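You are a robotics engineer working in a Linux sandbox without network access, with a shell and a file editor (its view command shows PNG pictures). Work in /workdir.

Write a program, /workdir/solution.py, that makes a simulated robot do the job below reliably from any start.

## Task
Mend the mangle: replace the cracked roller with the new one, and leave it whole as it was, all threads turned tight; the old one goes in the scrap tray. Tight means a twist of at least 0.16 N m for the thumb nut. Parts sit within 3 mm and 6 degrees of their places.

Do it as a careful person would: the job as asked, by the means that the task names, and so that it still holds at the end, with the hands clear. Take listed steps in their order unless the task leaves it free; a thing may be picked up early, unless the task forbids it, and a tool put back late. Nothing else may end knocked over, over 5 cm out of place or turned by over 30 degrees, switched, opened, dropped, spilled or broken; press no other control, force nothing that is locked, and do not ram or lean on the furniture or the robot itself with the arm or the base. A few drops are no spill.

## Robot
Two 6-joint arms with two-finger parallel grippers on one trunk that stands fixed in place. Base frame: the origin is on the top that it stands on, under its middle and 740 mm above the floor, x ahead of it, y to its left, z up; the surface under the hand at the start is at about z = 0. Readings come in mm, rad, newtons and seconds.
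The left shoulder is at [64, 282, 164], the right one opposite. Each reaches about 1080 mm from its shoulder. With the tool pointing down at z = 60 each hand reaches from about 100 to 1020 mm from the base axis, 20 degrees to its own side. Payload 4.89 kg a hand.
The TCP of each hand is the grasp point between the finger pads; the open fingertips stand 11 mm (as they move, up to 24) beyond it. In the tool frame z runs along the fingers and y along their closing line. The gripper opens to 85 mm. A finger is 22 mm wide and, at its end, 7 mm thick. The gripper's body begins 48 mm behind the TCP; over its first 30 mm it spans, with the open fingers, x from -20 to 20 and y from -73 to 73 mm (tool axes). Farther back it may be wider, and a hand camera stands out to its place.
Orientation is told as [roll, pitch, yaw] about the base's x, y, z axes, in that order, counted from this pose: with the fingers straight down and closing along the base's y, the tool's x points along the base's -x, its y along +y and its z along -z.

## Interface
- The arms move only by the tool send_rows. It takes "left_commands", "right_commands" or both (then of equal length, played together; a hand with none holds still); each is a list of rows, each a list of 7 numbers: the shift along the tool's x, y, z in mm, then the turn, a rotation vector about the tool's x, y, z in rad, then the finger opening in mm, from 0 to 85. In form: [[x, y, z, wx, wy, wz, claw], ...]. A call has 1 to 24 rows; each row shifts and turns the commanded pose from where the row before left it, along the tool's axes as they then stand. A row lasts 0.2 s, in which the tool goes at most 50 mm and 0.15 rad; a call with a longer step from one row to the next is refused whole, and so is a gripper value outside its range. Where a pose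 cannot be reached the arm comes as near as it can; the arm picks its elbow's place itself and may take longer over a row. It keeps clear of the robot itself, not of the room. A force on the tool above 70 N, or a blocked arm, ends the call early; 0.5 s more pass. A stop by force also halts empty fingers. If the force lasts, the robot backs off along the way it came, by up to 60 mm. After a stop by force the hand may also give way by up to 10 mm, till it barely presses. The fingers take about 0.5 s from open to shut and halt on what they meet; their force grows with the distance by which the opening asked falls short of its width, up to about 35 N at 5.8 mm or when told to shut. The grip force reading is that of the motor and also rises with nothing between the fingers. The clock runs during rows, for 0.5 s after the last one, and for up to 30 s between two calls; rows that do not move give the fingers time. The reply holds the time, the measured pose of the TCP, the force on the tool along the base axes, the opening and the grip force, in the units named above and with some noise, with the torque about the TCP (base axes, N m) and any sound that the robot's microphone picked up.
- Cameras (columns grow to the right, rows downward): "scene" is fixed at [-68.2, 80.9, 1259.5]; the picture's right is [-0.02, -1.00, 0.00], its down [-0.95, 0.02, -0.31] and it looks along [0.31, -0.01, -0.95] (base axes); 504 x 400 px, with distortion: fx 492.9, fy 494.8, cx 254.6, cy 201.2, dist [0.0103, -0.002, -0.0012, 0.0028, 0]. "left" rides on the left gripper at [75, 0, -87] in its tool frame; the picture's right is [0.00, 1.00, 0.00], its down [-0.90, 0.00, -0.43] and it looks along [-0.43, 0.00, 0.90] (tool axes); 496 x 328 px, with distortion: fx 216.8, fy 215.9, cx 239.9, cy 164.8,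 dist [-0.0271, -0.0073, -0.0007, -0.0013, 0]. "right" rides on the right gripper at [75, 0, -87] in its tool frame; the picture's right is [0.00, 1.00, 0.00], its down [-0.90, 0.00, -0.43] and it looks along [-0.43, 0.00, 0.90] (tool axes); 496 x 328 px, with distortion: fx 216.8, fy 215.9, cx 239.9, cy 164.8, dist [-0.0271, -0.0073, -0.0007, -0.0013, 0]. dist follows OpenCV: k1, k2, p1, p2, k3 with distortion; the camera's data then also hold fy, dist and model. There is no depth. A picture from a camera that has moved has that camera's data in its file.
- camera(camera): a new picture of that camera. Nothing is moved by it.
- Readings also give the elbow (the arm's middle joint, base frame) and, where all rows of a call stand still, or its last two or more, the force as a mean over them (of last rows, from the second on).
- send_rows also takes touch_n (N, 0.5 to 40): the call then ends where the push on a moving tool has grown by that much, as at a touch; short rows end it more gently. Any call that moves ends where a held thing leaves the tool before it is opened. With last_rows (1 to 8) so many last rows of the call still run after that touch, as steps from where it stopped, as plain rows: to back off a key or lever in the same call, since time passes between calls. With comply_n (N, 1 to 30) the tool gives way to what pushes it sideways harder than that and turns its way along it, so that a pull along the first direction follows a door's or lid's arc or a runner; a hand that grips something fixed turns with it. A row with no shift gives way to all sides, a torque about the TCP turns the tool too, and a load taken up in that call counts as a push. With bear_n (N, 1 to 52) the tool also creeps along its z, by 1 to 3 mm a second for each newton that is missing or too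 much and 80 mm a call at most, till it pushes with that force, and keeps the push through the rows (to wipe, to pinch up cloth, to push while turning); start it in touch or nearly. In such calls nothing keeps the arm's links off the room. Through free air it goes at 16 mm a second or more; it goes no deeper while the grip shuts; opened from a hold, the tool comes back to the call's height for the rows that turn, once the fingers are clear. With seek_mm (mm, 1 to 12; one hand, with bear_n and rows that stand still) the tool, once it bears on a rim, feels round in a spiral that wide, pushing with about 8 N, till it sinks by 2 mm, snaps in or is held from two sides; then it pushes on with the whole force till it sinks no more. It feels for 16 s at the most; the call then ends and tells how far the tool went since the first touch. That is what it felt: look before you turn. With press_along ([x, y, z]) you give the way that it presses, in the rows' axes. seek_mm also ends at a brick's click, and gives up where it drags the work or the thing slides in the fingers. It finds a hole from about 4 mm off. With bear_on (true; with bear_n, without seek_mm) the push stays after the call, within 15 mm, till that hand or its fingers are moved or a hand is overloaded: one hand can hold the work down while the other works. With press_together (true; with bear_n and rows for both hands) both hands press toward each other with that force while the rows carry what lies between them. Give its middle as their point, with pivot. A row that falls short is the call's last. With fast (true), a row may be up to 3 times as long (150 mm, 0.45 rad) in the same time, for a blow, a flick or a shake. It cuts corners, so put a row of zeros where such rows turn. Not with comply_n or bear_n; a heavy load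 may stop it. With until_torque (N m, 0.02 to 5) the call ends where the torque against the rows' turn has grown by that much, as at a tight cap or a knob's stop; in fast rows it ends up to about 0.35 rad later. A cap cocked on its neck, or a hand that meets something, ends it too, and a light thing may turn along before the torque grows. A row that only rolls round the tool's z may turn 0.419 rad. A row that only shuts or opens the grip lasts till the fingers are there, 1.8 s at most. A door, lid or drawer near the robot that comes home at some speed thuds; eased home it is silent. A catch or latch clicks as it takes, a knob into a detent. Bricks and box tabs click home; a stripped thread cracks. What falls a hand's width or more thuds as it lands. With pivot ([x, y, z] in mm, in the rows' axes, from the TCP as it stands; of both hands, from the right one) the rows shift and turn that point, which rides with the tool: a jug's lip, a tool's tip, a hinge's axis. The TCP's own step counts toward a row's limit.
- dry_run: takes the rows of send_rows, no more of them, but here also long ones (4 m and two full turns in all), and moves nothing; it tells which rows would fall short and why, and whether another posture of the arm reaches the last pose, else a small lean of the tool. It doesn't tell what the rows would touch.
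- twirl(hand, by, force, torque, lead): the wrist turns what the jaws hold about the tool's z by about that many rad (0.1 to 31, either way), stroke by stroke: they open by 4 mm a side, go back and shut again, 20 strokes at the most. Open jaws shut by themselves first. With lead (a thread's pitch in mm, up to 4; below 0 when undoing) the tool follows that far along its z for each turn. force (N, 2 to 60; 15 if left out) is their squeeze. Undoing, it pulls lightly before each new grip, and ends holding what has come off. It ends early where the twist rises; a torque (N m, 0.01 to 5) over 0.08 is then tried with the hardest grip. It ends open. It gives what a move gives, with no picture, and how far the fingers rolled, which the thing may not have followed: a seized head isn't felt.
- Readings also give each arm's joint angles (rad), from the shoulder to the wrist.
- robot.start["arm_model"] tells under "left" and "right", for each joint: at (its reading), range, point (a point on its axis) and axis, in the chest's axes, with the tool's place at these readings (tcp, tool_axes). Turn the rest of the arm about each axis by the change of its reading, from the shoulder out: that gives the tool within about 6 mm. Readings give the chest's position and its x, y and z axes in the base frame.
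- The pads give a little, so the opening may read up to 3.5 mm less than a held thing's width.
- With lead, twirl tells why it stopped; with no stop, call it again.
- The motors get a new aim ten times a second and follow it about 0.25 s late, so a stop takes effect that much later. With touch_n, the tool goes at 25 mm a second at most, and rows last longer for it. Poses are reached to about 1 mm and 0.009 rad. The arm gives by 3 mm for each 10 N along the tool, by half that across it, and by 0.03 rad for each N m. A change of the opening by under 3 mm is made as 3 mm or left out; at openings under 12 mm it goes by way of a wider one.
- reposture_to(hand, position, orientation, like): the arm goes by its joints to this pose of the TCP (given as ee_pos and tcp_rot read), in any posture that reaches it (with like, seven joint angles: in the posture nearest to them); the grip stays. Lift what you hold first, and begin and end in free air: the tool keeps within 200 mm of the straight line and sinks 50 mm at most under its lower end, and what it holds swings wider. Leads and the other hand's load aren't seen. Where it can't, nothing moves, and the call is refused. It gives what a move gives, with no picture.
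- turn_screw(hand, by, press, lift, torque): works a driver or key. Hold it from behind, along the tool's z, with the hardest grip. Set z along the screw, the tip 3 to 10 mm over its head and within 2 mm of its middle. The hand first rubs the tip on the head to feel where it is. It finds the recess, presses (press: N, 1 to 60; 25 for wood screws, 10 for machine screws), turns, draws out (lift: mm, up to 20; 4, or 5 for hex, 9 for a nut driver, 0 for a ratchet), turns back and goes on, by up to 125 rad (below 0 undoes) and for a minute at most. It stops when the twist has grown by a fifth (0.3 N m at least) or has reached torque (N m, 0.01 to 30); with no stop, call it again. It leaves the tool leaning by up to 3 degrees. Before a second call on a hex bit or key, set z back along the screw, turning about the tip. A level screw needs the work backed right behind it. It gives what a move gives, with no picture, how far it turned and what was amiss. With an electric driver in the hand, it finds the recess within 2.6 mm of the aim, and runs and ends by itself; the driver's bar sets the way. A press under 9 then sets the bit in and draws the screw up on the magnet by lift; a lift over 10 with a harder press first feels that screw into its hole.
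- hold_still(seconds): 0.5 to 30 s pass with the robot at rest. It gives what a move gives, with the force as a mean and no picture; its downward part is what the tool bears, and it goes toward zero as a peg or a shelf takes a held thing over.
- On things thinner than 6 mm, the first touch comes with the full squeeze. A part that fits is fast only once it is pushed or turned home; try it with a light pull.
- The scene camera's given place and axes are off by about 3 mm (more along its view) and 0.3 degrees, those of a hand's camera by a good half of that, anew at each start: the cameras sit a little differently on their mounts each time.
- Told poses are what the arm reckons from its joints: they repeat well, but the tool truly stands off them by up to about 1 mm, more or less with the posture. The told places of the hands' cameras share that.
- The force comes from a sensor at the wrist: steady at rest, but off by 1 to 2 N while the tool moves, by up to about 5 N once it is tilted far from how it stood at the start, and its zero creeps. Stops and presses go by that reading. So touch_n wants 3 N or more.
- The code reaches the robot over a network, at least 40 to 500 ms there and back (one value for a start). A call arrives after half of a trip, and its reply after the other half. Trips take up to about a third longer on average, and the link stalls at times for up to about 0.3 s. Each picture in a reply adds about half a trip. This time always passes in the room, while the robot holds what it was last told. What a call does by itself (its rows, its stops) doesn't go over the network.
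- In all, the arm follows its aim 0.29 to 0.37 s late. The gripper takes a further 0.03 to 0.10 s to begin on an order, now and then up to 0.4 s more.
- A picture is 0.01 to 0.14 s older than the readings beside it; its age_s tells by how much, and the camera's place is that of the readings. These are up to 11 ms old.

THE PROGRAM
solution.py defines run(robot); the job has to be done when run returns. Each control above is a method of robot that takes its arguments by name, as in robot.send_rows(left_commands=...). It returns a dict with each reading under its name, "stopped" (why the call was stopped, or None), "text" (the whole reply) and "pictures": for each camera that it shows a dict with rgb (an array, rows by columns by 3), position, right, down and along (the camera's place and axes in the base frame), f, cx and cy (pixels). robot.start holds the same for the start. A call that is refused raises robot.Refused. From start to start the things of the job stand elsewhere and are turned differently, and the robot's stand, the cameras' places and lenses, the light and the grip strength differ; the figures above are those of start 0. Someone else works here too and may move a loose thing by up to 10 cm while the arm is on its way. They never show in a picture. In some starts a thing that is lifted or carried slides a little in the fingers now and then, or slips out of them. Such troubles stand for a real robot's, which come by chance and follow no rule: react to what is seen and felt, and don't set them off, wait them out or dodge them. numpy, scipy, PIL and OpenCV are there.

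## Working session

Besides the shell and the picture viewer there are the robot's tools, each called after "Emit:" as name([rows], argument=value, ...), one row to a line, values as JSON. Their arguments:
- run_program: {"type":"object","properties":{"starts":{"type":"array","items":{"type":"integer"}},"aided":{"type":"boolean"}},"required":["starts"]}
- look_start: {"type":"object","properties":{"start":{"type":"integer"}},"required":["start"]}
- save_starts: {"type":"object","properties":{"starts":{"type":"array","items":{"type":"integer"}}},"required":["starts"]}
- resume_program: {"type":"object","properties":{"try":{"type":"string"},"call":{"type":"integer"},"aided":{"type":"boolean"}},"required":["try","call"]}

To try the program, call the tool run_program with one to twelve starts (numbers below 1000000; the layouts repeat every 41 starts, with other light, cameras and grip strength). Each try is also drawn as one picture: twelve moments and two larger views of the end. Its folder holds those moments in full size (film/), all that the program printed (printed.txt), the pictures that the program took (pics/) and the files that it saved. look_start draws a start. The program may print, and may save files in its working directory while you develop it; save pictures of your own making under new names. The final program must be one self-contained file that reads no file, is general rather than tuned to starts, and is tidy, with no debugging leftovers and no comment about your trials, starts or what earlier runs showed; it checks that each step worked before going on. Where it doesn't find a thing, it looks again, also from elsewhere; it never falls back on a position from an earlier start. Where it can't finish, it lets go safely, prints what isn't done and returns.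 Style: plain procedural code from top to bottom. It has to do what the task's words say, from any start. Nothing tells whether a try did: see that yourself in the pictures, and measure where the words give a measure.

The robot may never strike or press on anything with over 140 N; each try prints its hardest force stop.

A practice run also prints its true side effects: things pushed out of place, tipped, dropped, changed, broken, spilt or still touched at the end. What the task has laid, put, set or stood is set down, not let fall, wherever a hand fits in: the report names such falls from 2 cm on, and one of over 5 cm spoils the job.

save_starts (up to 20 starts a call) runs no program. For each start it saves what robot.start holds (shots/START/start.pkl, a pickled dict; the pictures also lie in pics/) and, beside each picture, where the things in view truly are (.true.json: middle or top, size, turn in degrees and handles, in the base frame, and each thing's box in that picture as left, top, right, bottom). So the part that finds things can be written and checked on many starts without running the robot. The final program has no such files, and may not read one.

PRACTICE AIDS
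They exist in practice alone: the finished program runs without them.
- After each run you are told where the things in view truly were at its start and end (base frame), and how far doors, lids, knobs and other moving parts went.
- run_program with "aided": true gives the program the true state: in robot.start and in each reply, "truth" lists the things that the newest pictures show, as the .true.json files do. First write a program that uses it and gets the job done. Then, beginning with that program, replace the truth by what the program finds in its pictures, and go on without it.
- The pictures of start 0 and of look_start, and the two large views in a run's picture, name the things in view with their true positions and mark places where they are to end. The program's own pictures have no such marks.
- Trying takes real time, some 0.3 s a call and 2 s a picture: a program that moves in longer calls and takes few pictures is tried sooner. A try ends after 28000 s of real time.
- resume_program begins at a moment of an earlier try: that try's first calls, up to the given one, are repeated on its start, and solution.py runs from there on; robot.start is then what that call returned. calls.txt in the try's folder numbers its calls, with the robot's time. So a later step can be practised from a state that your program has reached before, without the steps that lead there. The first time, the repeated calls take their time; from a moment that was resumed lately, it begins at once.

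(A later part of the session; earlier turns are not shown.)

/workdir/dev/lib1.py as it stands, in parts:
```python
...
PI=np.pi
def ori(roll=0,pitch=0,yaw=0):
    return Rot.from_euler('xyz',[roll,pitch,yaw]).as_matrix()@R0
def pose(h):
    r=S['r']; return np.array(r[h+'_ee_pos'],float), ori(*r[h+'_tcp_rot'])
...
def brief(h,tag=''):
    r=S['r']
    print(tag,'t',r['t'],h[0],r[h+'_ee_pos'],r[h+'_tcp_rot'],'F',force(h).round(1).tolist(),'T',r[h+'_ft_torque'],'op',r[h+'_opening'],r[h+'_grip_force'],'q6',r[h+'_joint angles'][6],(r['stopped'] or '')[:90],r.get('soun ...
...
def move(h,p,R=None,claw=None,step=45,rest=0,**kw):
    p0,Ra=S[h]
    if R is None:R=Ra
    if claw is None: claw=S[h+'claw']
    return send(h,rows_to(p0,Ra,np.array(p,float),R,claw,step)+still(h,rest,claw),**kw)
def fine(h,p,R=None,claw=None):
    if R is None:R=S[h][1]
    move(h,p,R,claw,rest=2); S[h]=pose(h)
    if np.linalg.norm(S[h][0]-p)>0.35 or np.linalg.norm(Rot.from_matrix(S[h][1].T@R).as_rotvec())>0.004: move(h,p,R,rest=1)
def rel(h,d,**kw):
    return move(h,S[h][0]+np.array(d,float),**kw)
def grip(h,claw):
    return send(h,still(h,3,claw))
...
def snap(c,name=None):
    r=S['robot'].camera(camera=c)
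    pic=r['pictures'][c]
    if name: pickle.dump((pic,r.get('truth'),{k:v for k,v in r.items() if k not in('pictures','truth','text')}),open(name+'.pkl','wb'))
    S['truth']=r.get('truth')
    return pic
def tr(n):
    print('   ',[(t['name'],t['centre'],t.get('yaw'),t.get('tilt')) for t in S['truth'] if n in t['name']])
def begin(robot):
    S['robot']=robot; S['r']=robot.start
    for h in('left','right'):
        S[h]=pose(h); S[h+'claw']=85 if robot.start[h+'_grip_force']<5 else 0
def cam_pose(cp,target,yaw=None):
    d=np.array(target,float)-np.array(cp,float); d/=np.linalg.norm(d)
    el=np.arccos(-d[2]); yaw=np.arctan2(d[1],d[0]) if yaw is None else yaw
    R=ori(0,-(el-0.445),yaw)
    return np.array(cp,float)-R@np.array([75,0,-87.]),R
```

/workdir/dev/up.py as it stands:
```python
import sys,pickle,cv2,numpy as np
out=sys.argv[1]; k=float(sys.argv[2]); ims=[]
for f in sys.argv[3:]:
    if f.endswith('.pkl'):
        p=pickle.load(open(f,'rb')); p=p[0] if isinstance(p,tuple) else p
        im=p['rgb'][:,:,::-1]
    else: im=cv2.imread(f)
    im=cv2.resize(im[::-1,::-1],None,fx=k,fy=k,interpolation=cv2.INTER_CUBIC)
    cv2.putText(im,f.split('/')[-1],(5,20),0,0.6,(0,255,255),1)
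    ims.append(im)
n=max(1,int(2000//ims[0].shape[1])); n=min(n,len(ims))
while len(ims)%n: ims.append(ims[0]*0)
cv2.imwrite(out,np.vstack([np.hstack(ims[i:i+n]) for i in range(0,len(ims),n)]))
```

View /workdir/dev/v.png

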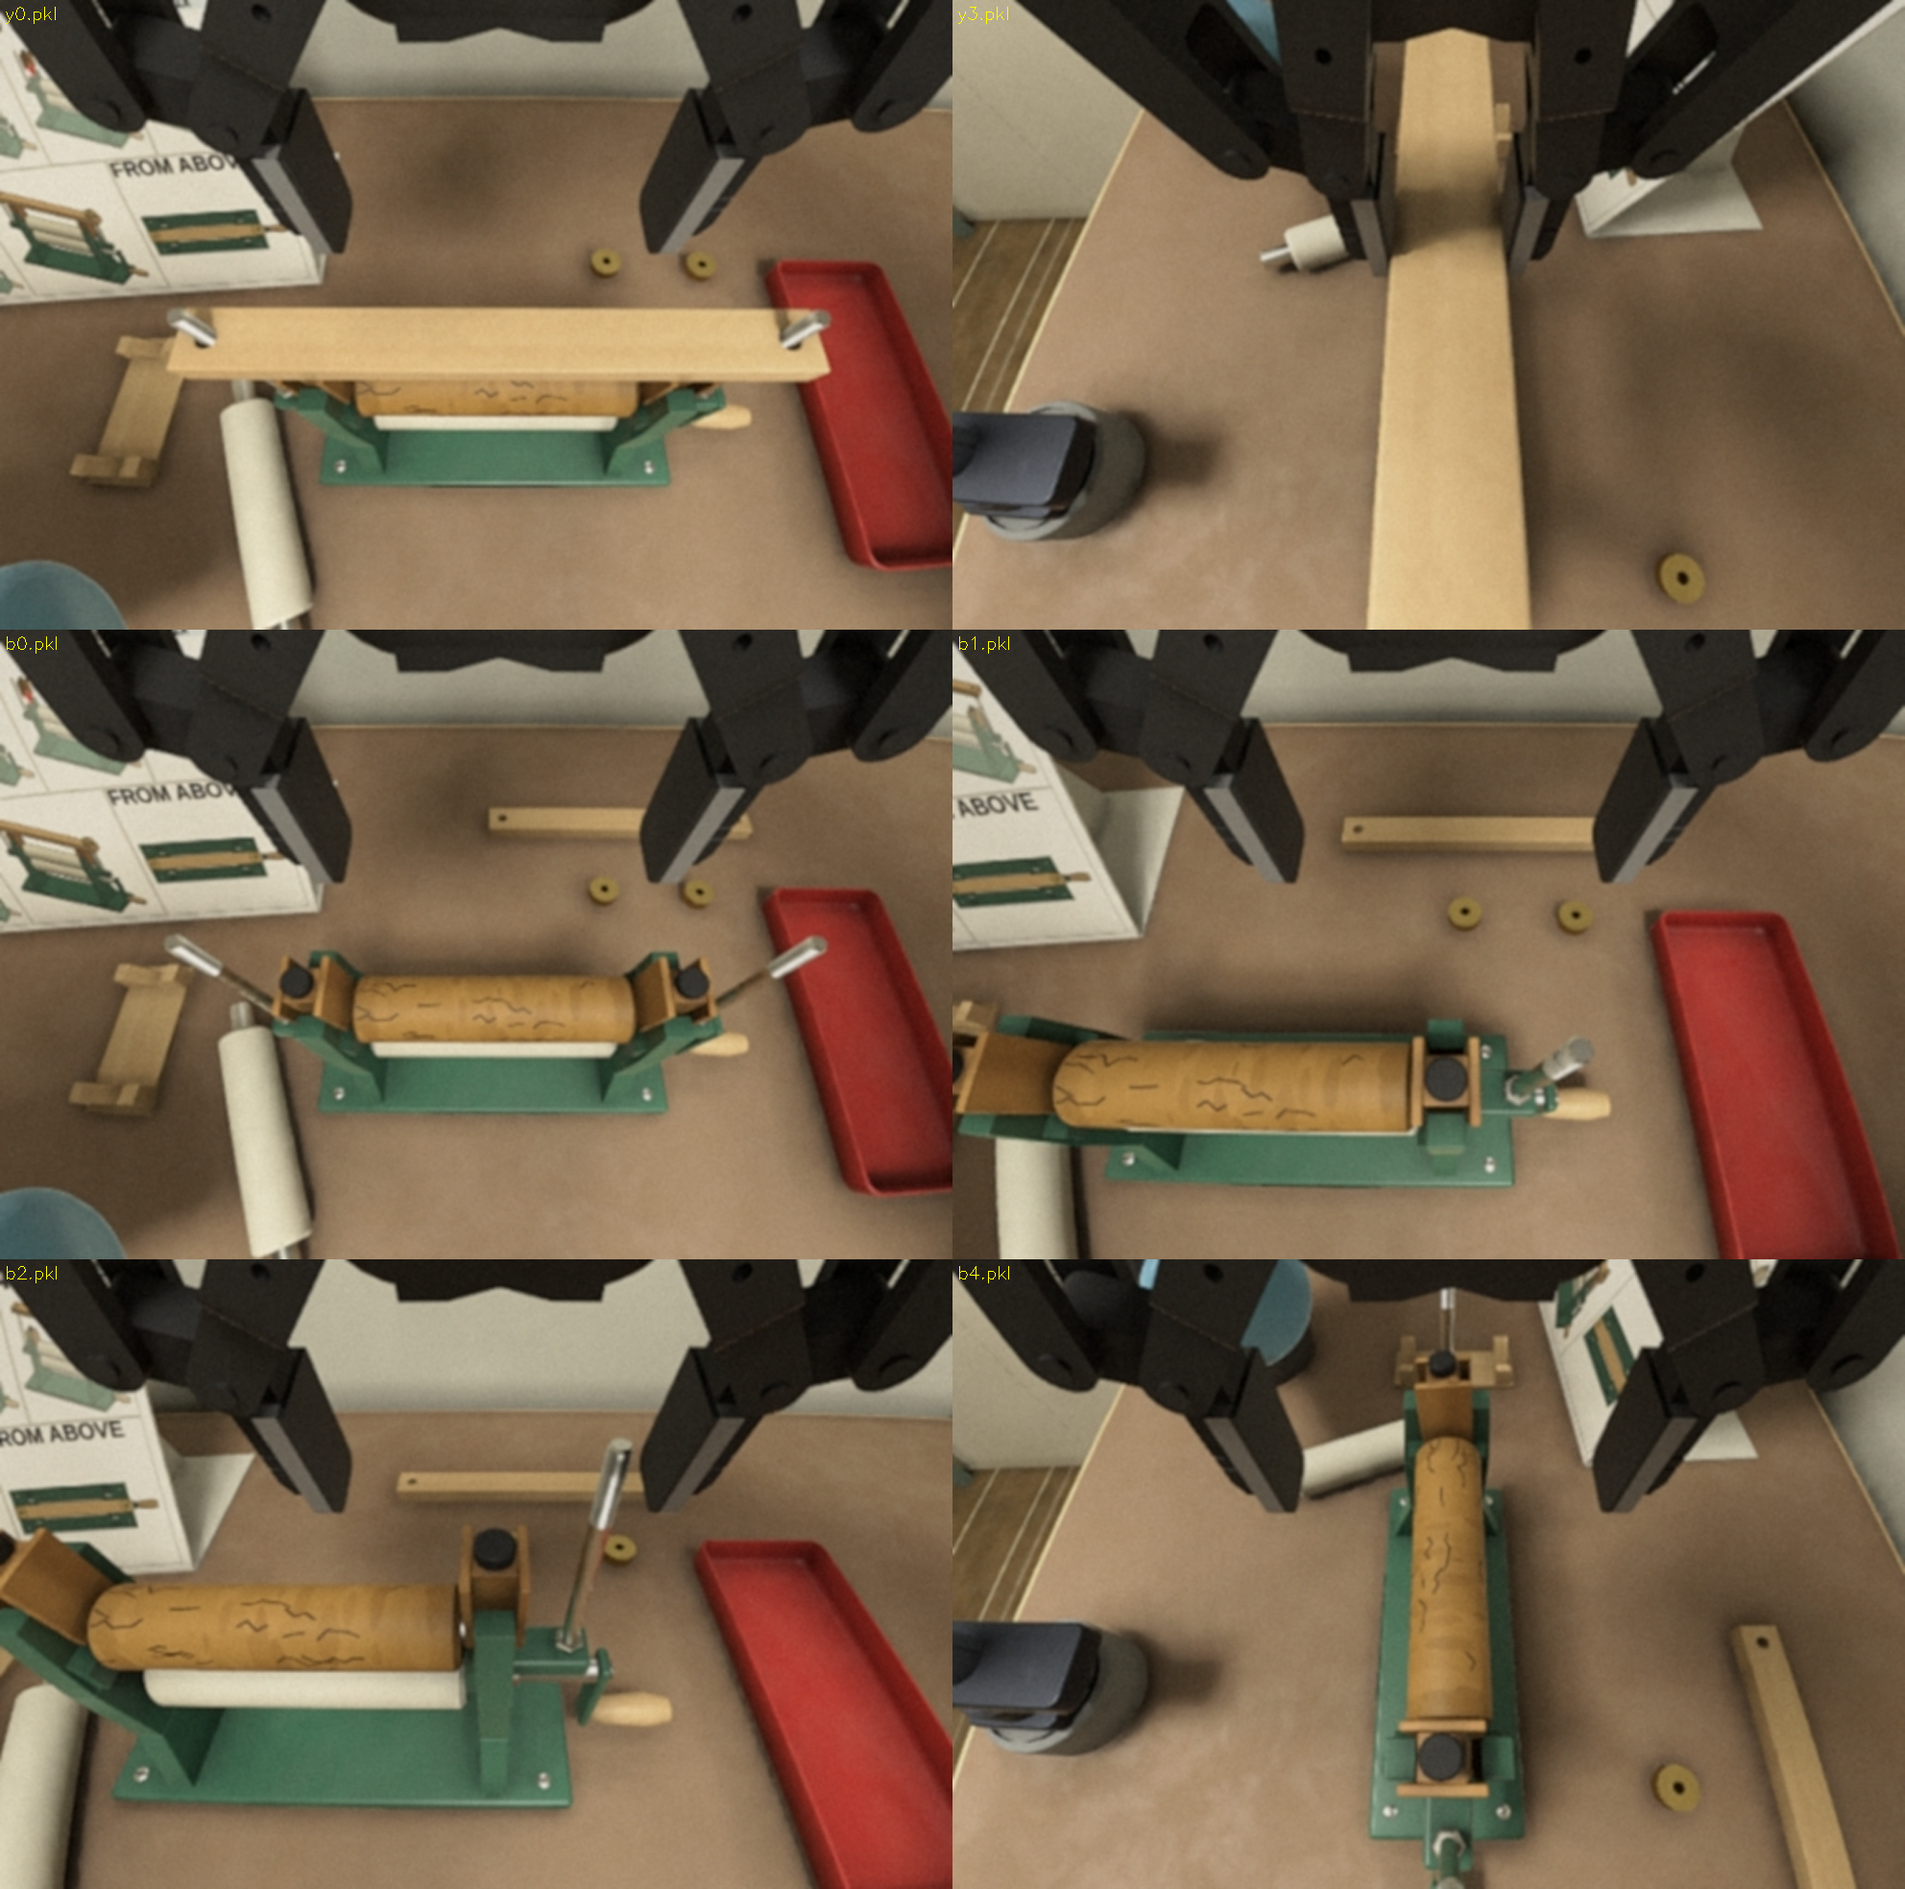

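View /workdir/dev/v2.png

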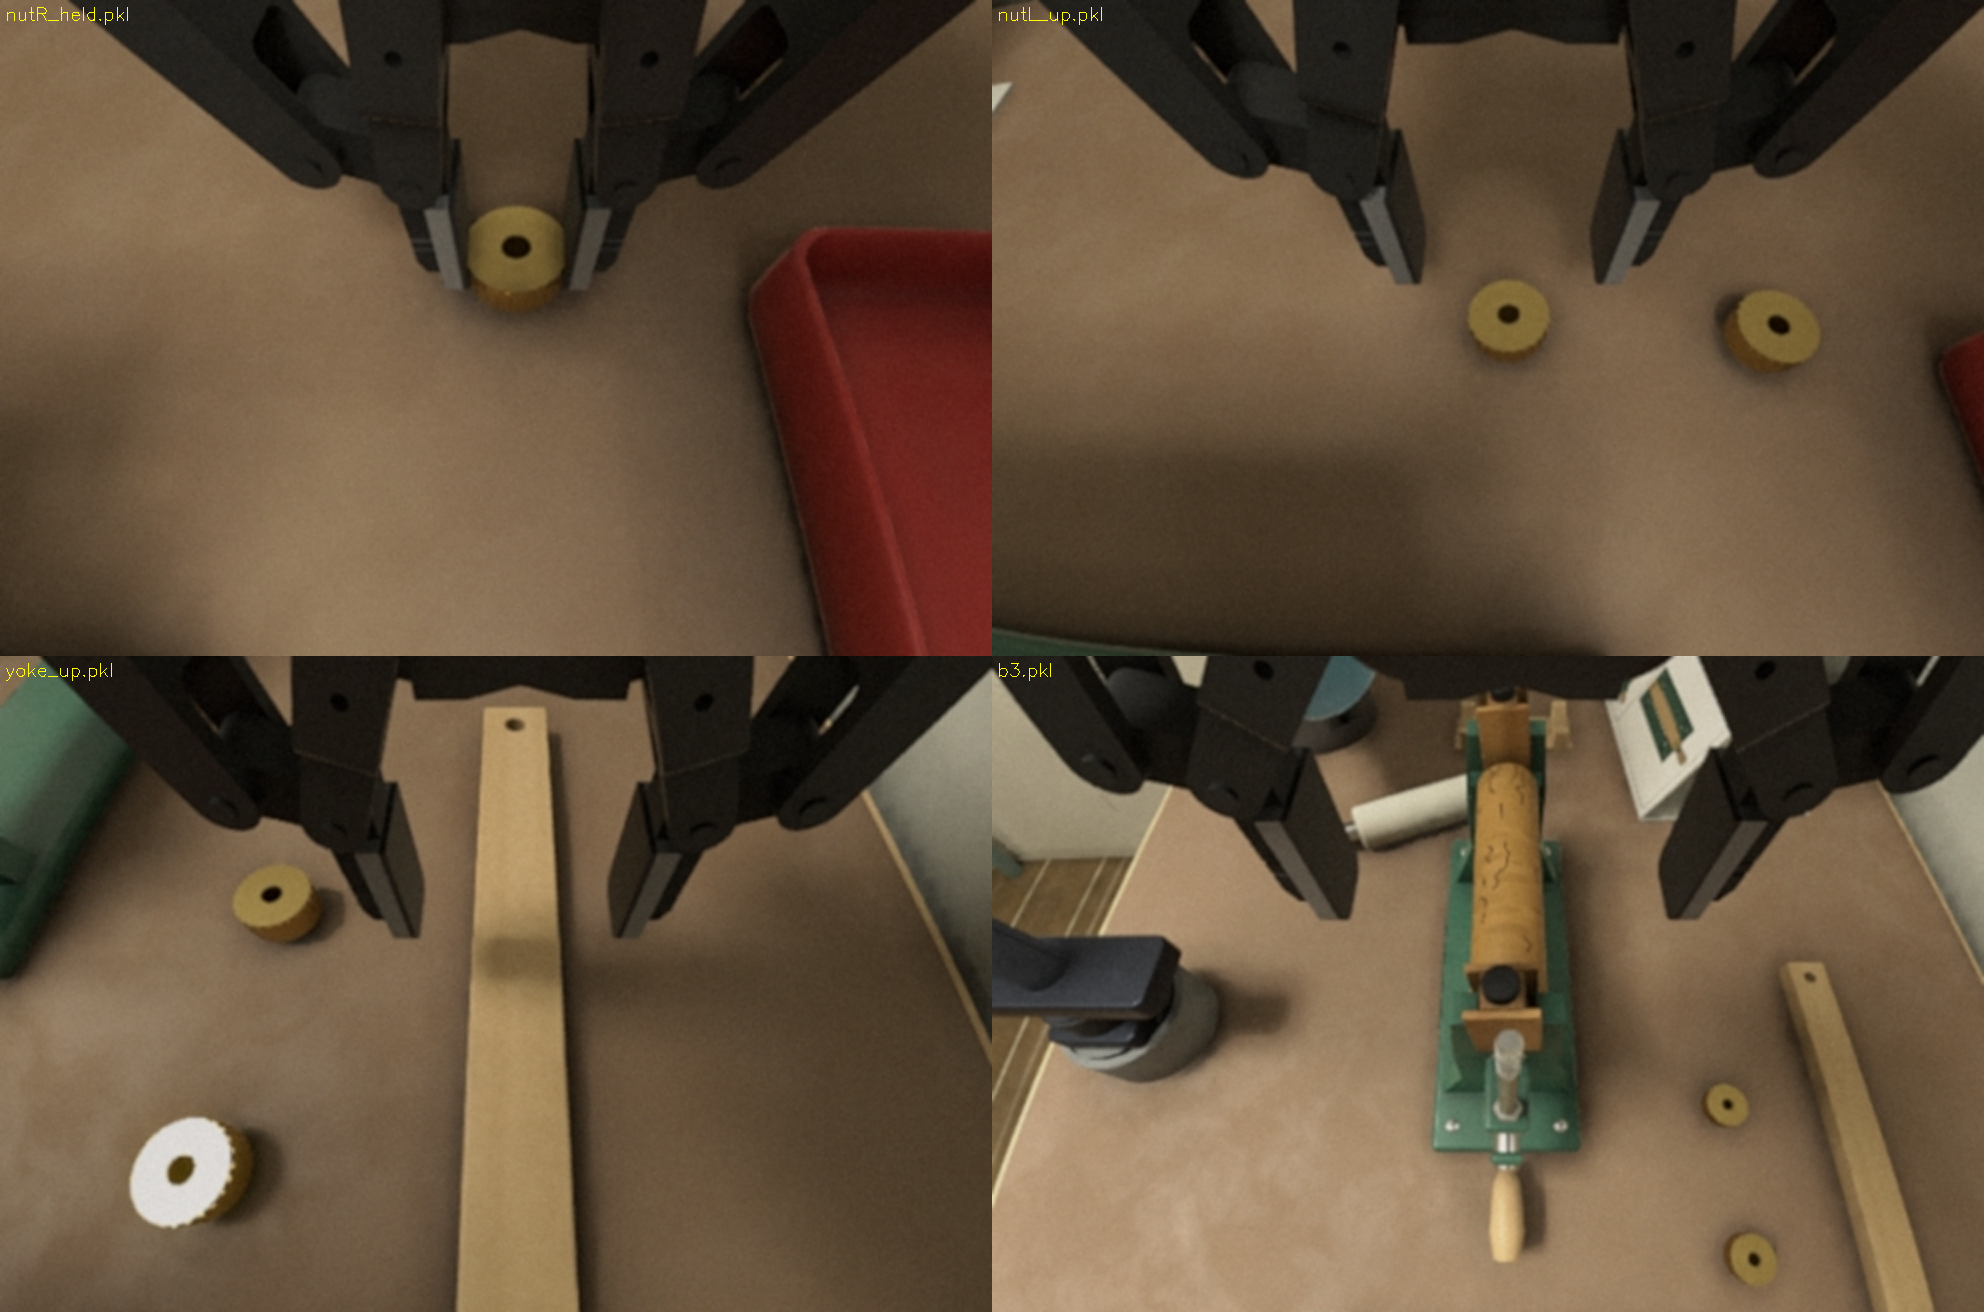

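```bash
cd /workdir; cat > dev/geo.py <<'E'
import numpy as np,cv2,pickle
def load(f):
    p=pickle.load(open(f,'rb')); return p[0] if isinstance(p,tuple) else p
def project(pic,P):
    d=np.asarray(P,float)-pic['position']
    z=d@pic['along']; x=d@pic['right']/z; y=d@pic['down']/z
    k1,k2,p1,p2,k3=pic['dist']; r=x*x+y*y; g=1+r*(k1+r*(k2+r*k3))
    return np.stack([pic['cx']+pic['f']*(x*g+2*p1*x*y+p2*(r+2*x*x)),pic['cy']+pic['fy']*(y*g+p1*(r+2*y*y)+2*p2*x*y)],-1)
def plane(pic,o,a,b,ra,rb,s=8,grid=5):
    A,B=np.meshgrid(np.arange(ra[0],ra[1],1/s),np.arange(rb[1],rb[0],-1/s))
    P=np.array(o,float)+A[...,None]*np.array(a,float)+B[...,None]*np.array(b,float)
    uv=project(pic,P).astype(np.float32)
    im=cv2.remap(pic['rgb'][:,:,::-1],uv[...,0],uv[...,1],cv2.INTER_CUBIC)
    im=(255*(im/255.)**0.8).astype(np.uint8)
    ov=im.copy()
    for t in range(int(np.ceil(ra[0]/grid))*grid,ra[1],grid):
        x=int((t-ra[0])*s); cv2.line(ov,(x,0),(x,9999),(255,255,0),1)
        if t%(2*grid)==0: cv2.putText(im,str(t),(x+2,12),0,0.45,(0,255,255),1);cv2.putText(ov,str(t),(x+2,12),0,0.45,(0,255,255),1)
    for t in range(int(np.ceil(rb[0]/grid))*grid,rb[1],grid):
        y=int((rb[1]-t)*s); cv2.line(ov,(0,y),(9999,y),(255,255,0),1)
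        if t%(2*grid)==0: cv2.putText(im,str(t),(2,y-2),0,0.45,(0,255,255),1);cv2.putText(ov,str(t),(2,y-2),0,0.45,(0,255,255),1)
    return cv2.addWeighted(im,0.75,ov,0.25,0)
E
cat dev/lib1.py > solution.py; cat >> solution.py <<'E'
def put(h,p,R,claw,name):
    move(h,[p[0],p[1],300],R); fine(h,[p[0],p[1],p[2]+12],R); brief(h,'above')
    rel(h,[0,0,-25],step=2.5,touch_n=4); brief(h,'touch'); snap(h,name+'_held')
    grip(h,claw); brief(h,'open'); rel(h,[0,0,40]); snap(h,name+'_up'); move(h,[p[0],p[1],300]);
def run(robot):
    begin(robot)
    h='right'
    Y=ori(0,0,PI/2)
    # horn height by touch with the open fingers
    for y,name,park in((-50,'blockR',[480,30,45]),(150,'blockL',[480,110,45])):
        fine(h,[298,y,260],Y,claw=46)
        rel(h,[0,0,-58]); rel(h,[0,0,-25],step=2.5,touch_n=4); brief(h,'horn'); 
        z=pose(h)[0][2]
        fine(h,[298,y,z+4]); grip(h,0); brief(h,'grip'); snap(h,name+'_g'); tr('block')
        for i in range(3): rel(h,[0,0,12],step=6,rest=2); brief(h,'lift')
        move(h,[298,y,300])
        put(h,[park[0],park[1],z+4-139],Y,55,name); tr('block')
        if y<0:
            move(h,[350,-50,260],ori(),claw=85); snap(h,'c1')
    fine(h,[298,50,260],Y,claw=65); fine(h,[298,50,140]); snap(h,'r0'); grip(h,0); brief(h,'roller'); snap(h,'r1');tr('crack')
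    for i in range(4): rel(h,[0,0,12],step=6,rest=2); brief(h,'lift')
    move(h,[298,50,300]); snap(h,'r2'); move(h,[318,-295,300],ori()); 
    put(h,[318,-295,35],ori(),60,'old'); tr('crack')
    move(h,[350,-50,260],ori(),claw=85); fine(h,[365,-50,200]); snap(h,'c2')
    move(h,[298,-50,300]); p,R=cam_pose([150,-50,250],[298,-50,130]); move(h,p,R); snap(h,'c3')
    move(h,[298,50,300],Y); move(h,[298,60,200],ori(0,0,PI/2)); snap(h,'c4'); move(h,[298,80,160]); snap(h,'c5')
    move(h,[298,50,300]); move(h,[480,70,200],ori()); move(h,[490,70,120]); snap(h,'c6');
    move(h,[480,70,300]);
E
cat > dev/g1.py <<'E'
import sys; sys.path.insert(0,'dev')
from geo import *
d='runs/009_start0/'
X,Y,Z=np.eye(3)
a=plane(load(d+'b1.pkl'),[298,50,189],-Y,X,(70,160),(-40,40),10)
b=plane(load(d+'b4.pkl'),[298,50,189],-Y,X,(70,160),(-40,40),10)
cv2.imwrite('dev/v.png',np.hstack([a,b]))
E
python3 dev/g1.py
```

```text
(no output)
```

Emit:
resume_program(try="runs/009_start0", call=110, aided=true)

```text
start 0: the program ran to its end; ended at 337 s after 82 calls; force stops 0; side effects: none; picture: runs/010_start0/film.png
truly, at the start (base frame, mm): new roller middle [227.0, 237.0, 21.0], turned 23.0 degrees; bearing block middle [298.0, 150.0, 166.0], turned -90.0 degrees; bearing block middle [298.0, -50.0, 166.0], turned -90.0 degrees; yoke bar middle [297.0, 50.0, 201.0], turned -90.0 degrees; thumb nut middle [298.0, 187.0, 217.0], turned -90.0 degrees; thumb nut middle [298.0, -87.0, 217.0], turned -90.0 degrees; cracked roller middle [299.0, 50.0, 130.0], turned -90.0 degrees; scrap top [318.0, -295.0, 4.0], turned -90.0 degrees; mangle leaflet middle [524.0, 450.0, 133.0], turned -86.0 degrees; cranked lower roller middle [298.0, 31.0, 84.0], turned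 to 0.0 degrees (shut 0.0, open 360.0)
truly, at the end (base frame, mm): new roller middle [227.0, 237.0, 21.0], turned 23.0 degrees; bearing block middle [480.0, 110.0, 27.0], turned -90.0 degrees; bearing block middle [480.0, 29.0, 27.0], turned -90.0 degrees; yoke bar middle [560.0, -98.0, 8.0], turned -90.0 degrees; thumb nut middle [464.0, -68.0, 8.0], turned -157.0 degrees; thumb nut middle [460.0, -169.0, 8.0], turned -158.0 degrees; cracked roller middle [318.0, -299.0, 25.0], turned 180.0 degrees; scrap top [318.0, -295.0, 4.0], turned -90.0 degrees; cranked lower roller middle [298.0, 31.0, 84.0], turned to 0.3 degrees (shut 0.0, open 360.0); mangle leaflet middle [524.0, 450.0, 133.0], turned -86.0 degrees
truly, parts that move: cranked lower roller turns from 0 (shut) to 360 (open) degrees: 0 at the start, 0 to 0.3 on the way, 0.3 at the end
4] T [0.02, 0.02, 0.03] op 45.9 0.0 q6 -0.613 stopped in row 9 (right hand): the force on the tool changed by as much as was asked; the  
grip t 270.1 r [298.4, 149.5, 189.7] [0.0, 0.0, 1.571] F [0.4, -0.4, 0.9] T [0.04, 0.09, 0.02] op 31.8 34.6 q6 -0.614  
    [('bearing block', [298.0, 150.0, 166.0], -90.0, 0), ('bearing block', [480.0, 29.0, 27.0], -90.0, 0)]
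lift t 271.7 r [298.5, 150.5, 201.9] [0.0, 0.002, 1.571] F [0.4, -1.4, 0.3] T [0.04, 0.01, 0.0] op 31.8 34.6 q6 -0.614  
lift t 273.2 r [298.4, 150.3, 214.2] [0.0, 0.0, 1.571] F [0.4, -0.2, 0.2] T [0.02, 0.07, 0.01] op 31.8 34.4 q6 -0.614  
lift t 274.8 r [298.4, 150.3, 225.5] [0.0, 0.0, 1.571] F [0.6, -0.0, -0.4] T [-0.04, 0.08, 0.0] op 31.8 34.9 q6 -0.614  
above t 281.1 r [480.3, 109.9, 63.3] [0.003, 0.001, 1.571] F [-0.1, -0.5, 0.6] T [0.06, -0.02, 0.03] op 31.8 35.2 q6 -0.869  
touch t 283.2 r [480.7, 110.1, 50.6] [0.003, 0.001, 1.571] F [0.8, -1.0, 1.3] T [0.12, 0.08, 0.04] op 31.8 34.7 q6 -0.869 stopped in row 7 (right hand): the force on the tool changed by as much as was asked; the  
open t 284.9 r [480.6, 110.1, 50.5] [0.003, 0.001, 1.571] F [0.5, -0.6, 0.8] T [0.09, -0.02, 0.04] op 55.1 0.0 q6 -0.869  
    [('bearing block', [480.0, 110.0, 27.0], -90.0, 0), ('bearing block', [480.0, 29.0, 27.0], -90.0, 0)]
roller t 294.8 r [297.6, 49.7, 140.4] [0.002, -0.002, 1.571] F [-0.4, -1.2, 1.0] T [0.23, 0.11, 0.09] op 41.4 34.7 q6 -0.726  
    [('cracked roller', [297.0, 50.0, 130.0], -90.0, 1)]
lift t 296.5 r [297.9, 50.2, 152.2] [0.002, 0.0, 1.571] F [0.2, -0.5, -3.8] T [0.06, 0.02, 0.02] op 41.4 35.2 q6 -0.724  
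lift t 298.0 r [297.9, 50.1, 164.3] [0.002, 0.0, 1.571] F [0.2, -0.4, -3.9] T [0.05, 0.05, 0.02] op 41.4 34.0 q6 -0.724  
lift t 299.5 r [298.1, 50.1, 176.1] [0.002, 0.0, 1.571] F [0.3, -0.4, -4.0] T [-0.01, 0.03, 0.01] op 41.4 35.0 q6 -0.724  
lift t 301.0 r [298.0, 50.2, 188.1] [0.002, 0.0, 1.571] F [0.4, -0.4, -4.1] T [0.03, 0.03, 0.02] op 41.4 35.1 q6 -0.724  
above t 310.0 r [318.5, -295.4, 46.9] [0.005, -0.002, -0.003] F [0.2, -0.3, -4.1] T [0.04, 0.04, 0.02] op 41.4 35.0 q6 -0.038  
touch t 311.9 r [318.4, -295.4, 35.4] [0.005, -0.003, -0.003] F [0.7, -0.7, -3.5] T [0.11, 0.05, 0.05] op 41.4 34.9 q6 -0.038 stopped in row 7 (right hand): the force on the tool changed by as much as was asked; the  
open t 313.6 r [318.4, -295.4, 35.3] [0.005, -0.003, -0.003] F [0.4, -0.5, -0.0] T [0.11, 0.03, 0.04] op 59.9 0.0 q6 -0.038  
    [('cracked roller', [318.0, -299.0, 25.0], 180.0, 12)]
```

View /workdir/dev/v.png

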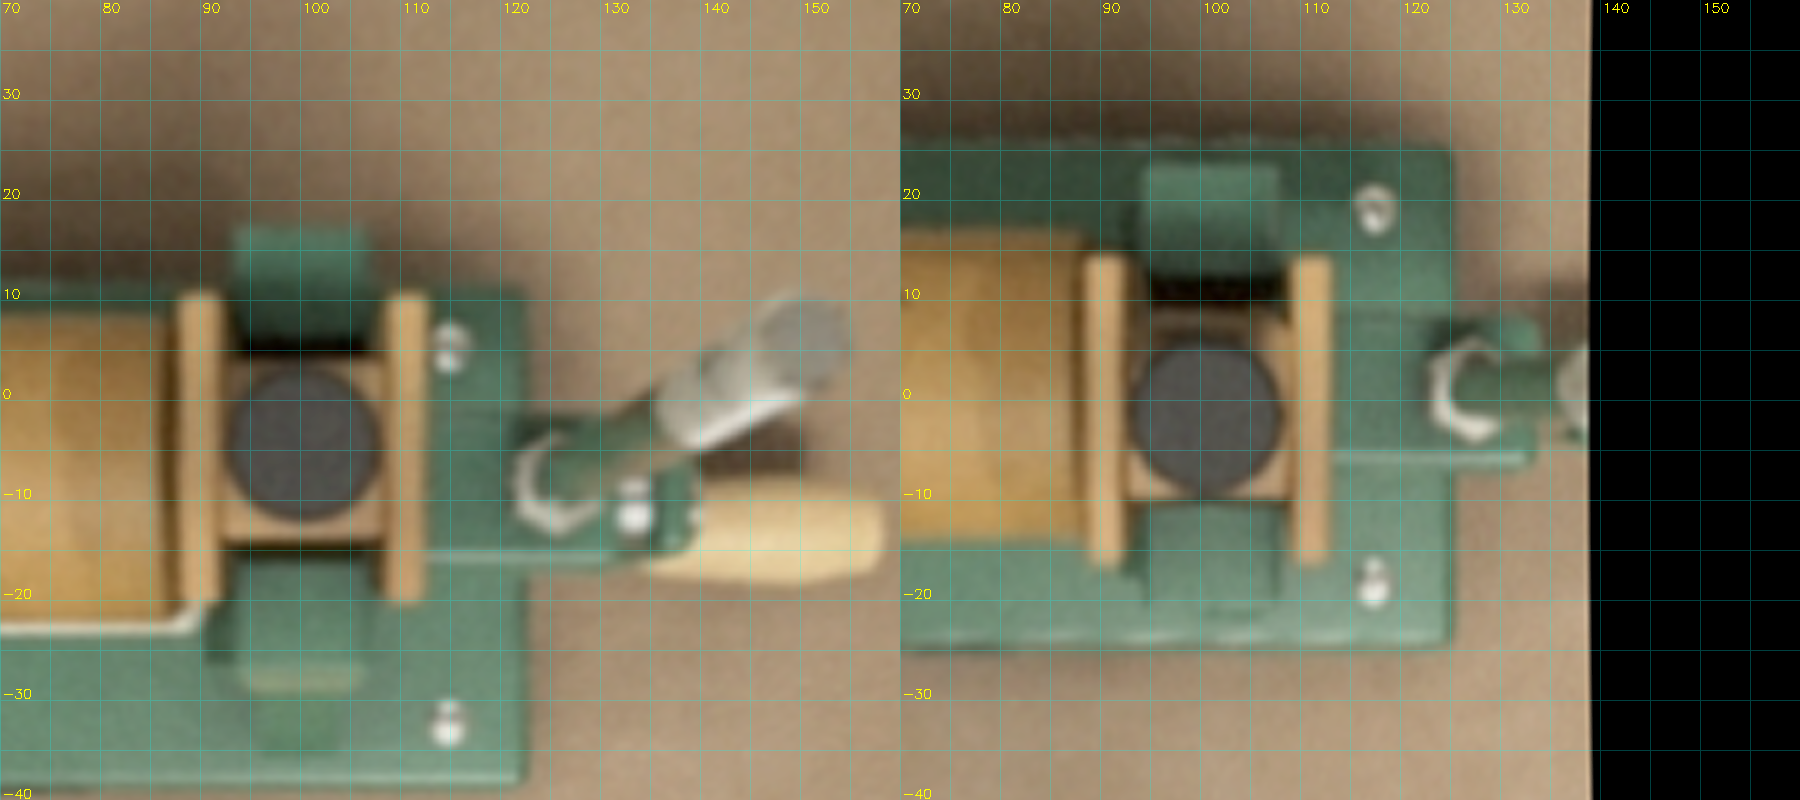

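```bash
cd /workdir; d=runs/010_start0; grep -E 'horn' $d/printed.txt; tail -2 $d/calls.txt; python3 dev/up.py dev/v.png 1.33 $d/blockR_g.pkl $d/blockR_held.pkl $d/blockL_up.pkl $d/r1.pkl $d/r2.pkl $d/old_up.pkl  $d/c2.pkl $d/c3.pkl $d/c4.pkl $d/c5.pkl $d/c6.pkl $d/c1.pkl
```

```text
horn t 232.6 r [298.4, -49.6, 186.5] [0.002, -0.002, 1.571] F [0.1, 0.0, 1.1] T [0.0, -0.01, 0.03] op 46.2 0.1 q6 -0.881 stopped in row 8 (right hand): the force on the tool changed by as much as was asked; the  
horn t 265.6 r [297.7, 149.8, 186.3] [0.0, 0.0, 1.571] F [0.2, 0.2, 0.4] T [0.02, 0.02, 0.03] op 45.9 0.0 q6 -0.613 stopped in row 9 (right hand): the force on the tool changed by as much as was asked; the  
191 335.4 s camera
192 337.2 s send_rows
```

View /workdir/dev/v.png

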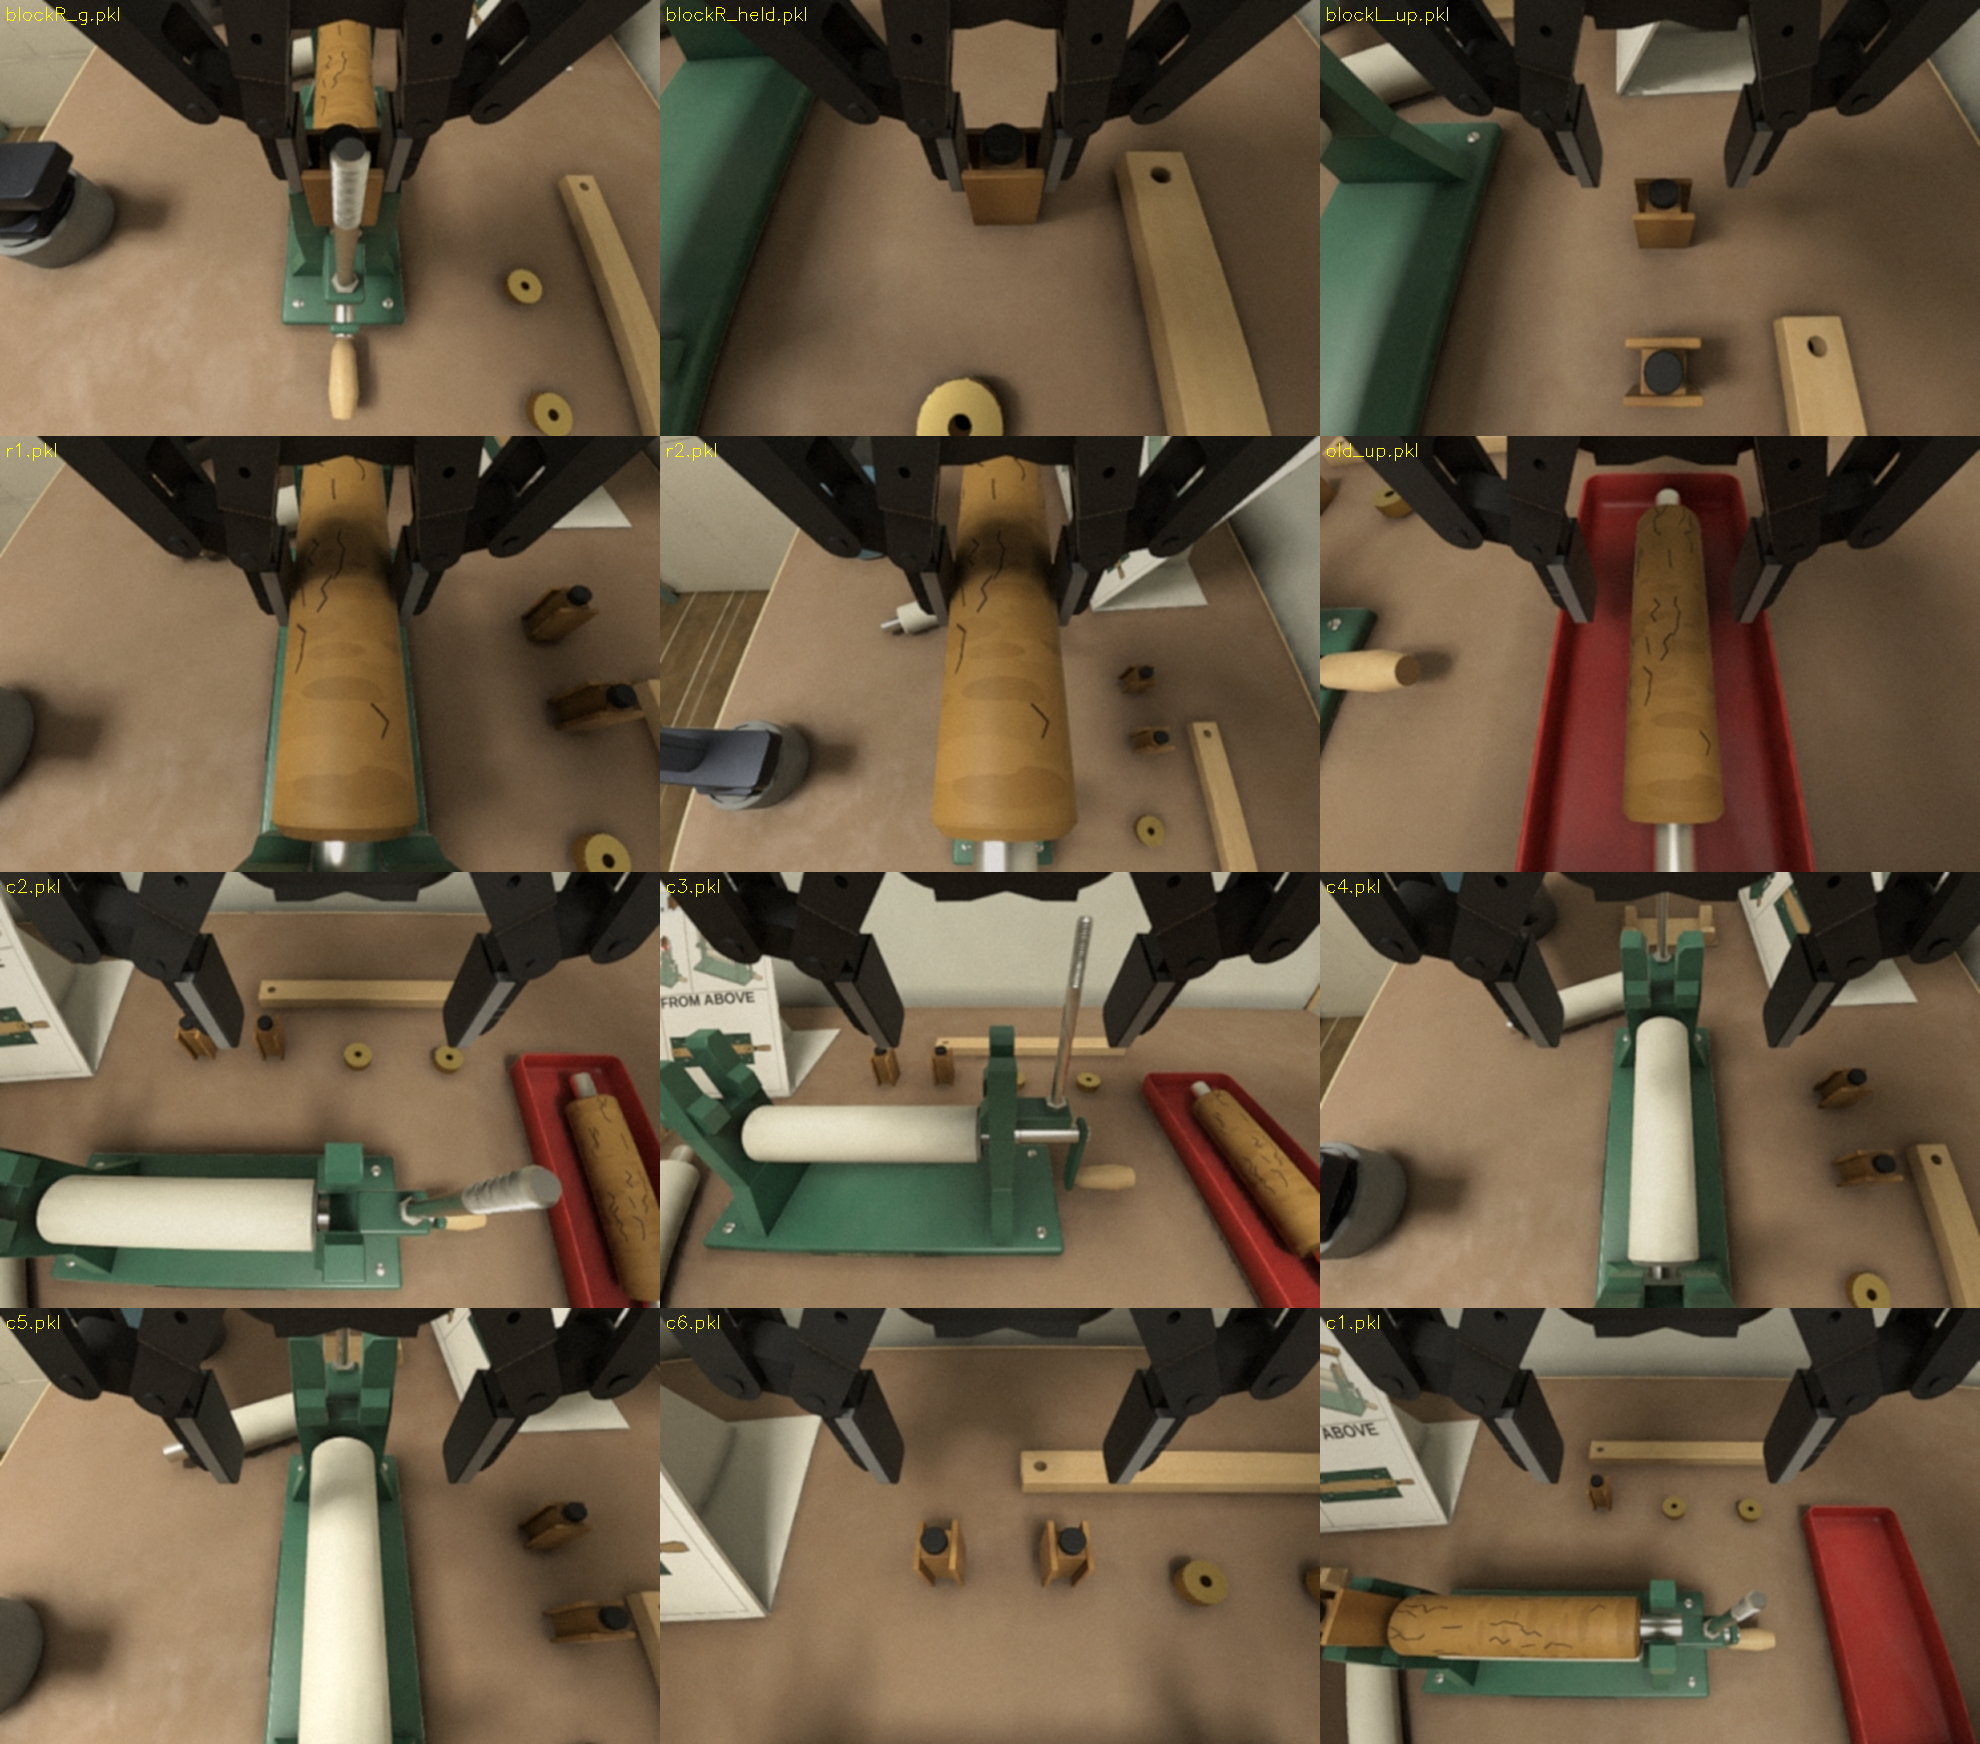

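```bash
cd /workdir; cat dev/lib1.py > solution.py; cat >> solution.py <<'E'
def probe(h,c,top,bot,offs,n,tag):
    for o in offs:
        fine(h,[c[0]+o[0],c[1]+o[1],top]); 
        move(h,[c[0]+o[0],c[1]+o[1],bot],step=5,touch_n=n); brief(h,f'{tag}{o}')
        if o!=offs[-1]: 
            move(h,[c[0]+o[0],c[1]+o[1],top],step=15)
def run(robot):
    begin(robot)
    Y=ori(0,0,PI/2)
    move('right',[450,-250,400])
    h='left'
    move(h,[300,300,400]); move(h,[227,237,300],ori(0,0,np.radians(23))); snap(h,'n0'); fine(h,[227,237,120],claw=65); snap(h,'n1'); fine(h,[227,237,31]); grip(h,0); brief(h,'new'); 
    rel(h,[0,0,20],step=10,rest=2); brief(h,'up'); snap(h,'n2'); move(h,[227,237,300]); move(h,[298,50,300],ori(0,0,-PI/2)); snap(h,'n3'); tr('new')
    probe(h,[298,50],195,135,[(3,0),(6,0),(0,2),(0,4),(0,0)],8,'roller'); snap(h,'n4'); tr('new')
    grip(h,60); move(h,[298,50,300]); move(h,[420,400,400])
    h='right'
    for y,park,offs in((-50,[480,29],[(1.5,0),(3,0),(5,0),(0,1),(0,2),(0,3),(0,0)]),(150,[480,110],[(0,0)])):
        move(h,[*park,300],Y,claw=55); fine(h,[*park,90]); fine(h,[*park,51]); grip(h,0); brief(h,'block'); move(h,[*park,300]); move(h,[298,y,300]); 
        probe(h,[298,y],222,185,offs,6,'block'); snap(h); tr('block'); grip(h,46); move(h,[298,y,300]);
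    move(h,[560,-98,300],Y,claw=55); fine(h,[560,-98,90]); fine(h,[560,-98,26]); grip(h,0); brief(h,'yoke'); move(h,[560,-98,300]); move(h,[298,50,300]); snap(h); tr('yoke')
    probe(h,[298,50],263,214,[(1,0),(2,0),(3,0),(0,1),(0,2),(0,3),(0,0)],6,'yoke'); snap(h); tr('yoke'); grip(h,46); move(h,[298,50,300]);
    move(h,[460,-169,300],ori(),claw=55); fine(h,[460,-169,90]); fine(h,[460,-169,27]); grip(h,0); brief(h,'nut'); move(h,[460,-169,300]); move(h,[298,-87,300]); snap(h); tr('nut')
    probe(h,[298.3,-87],263,234,[(1,0),(2,0),(3,0),(0,1),(0,2),(0,3),(0,0)],5,'nut'); snap(h); tr('nut');
E
```

```text
(no output)
```

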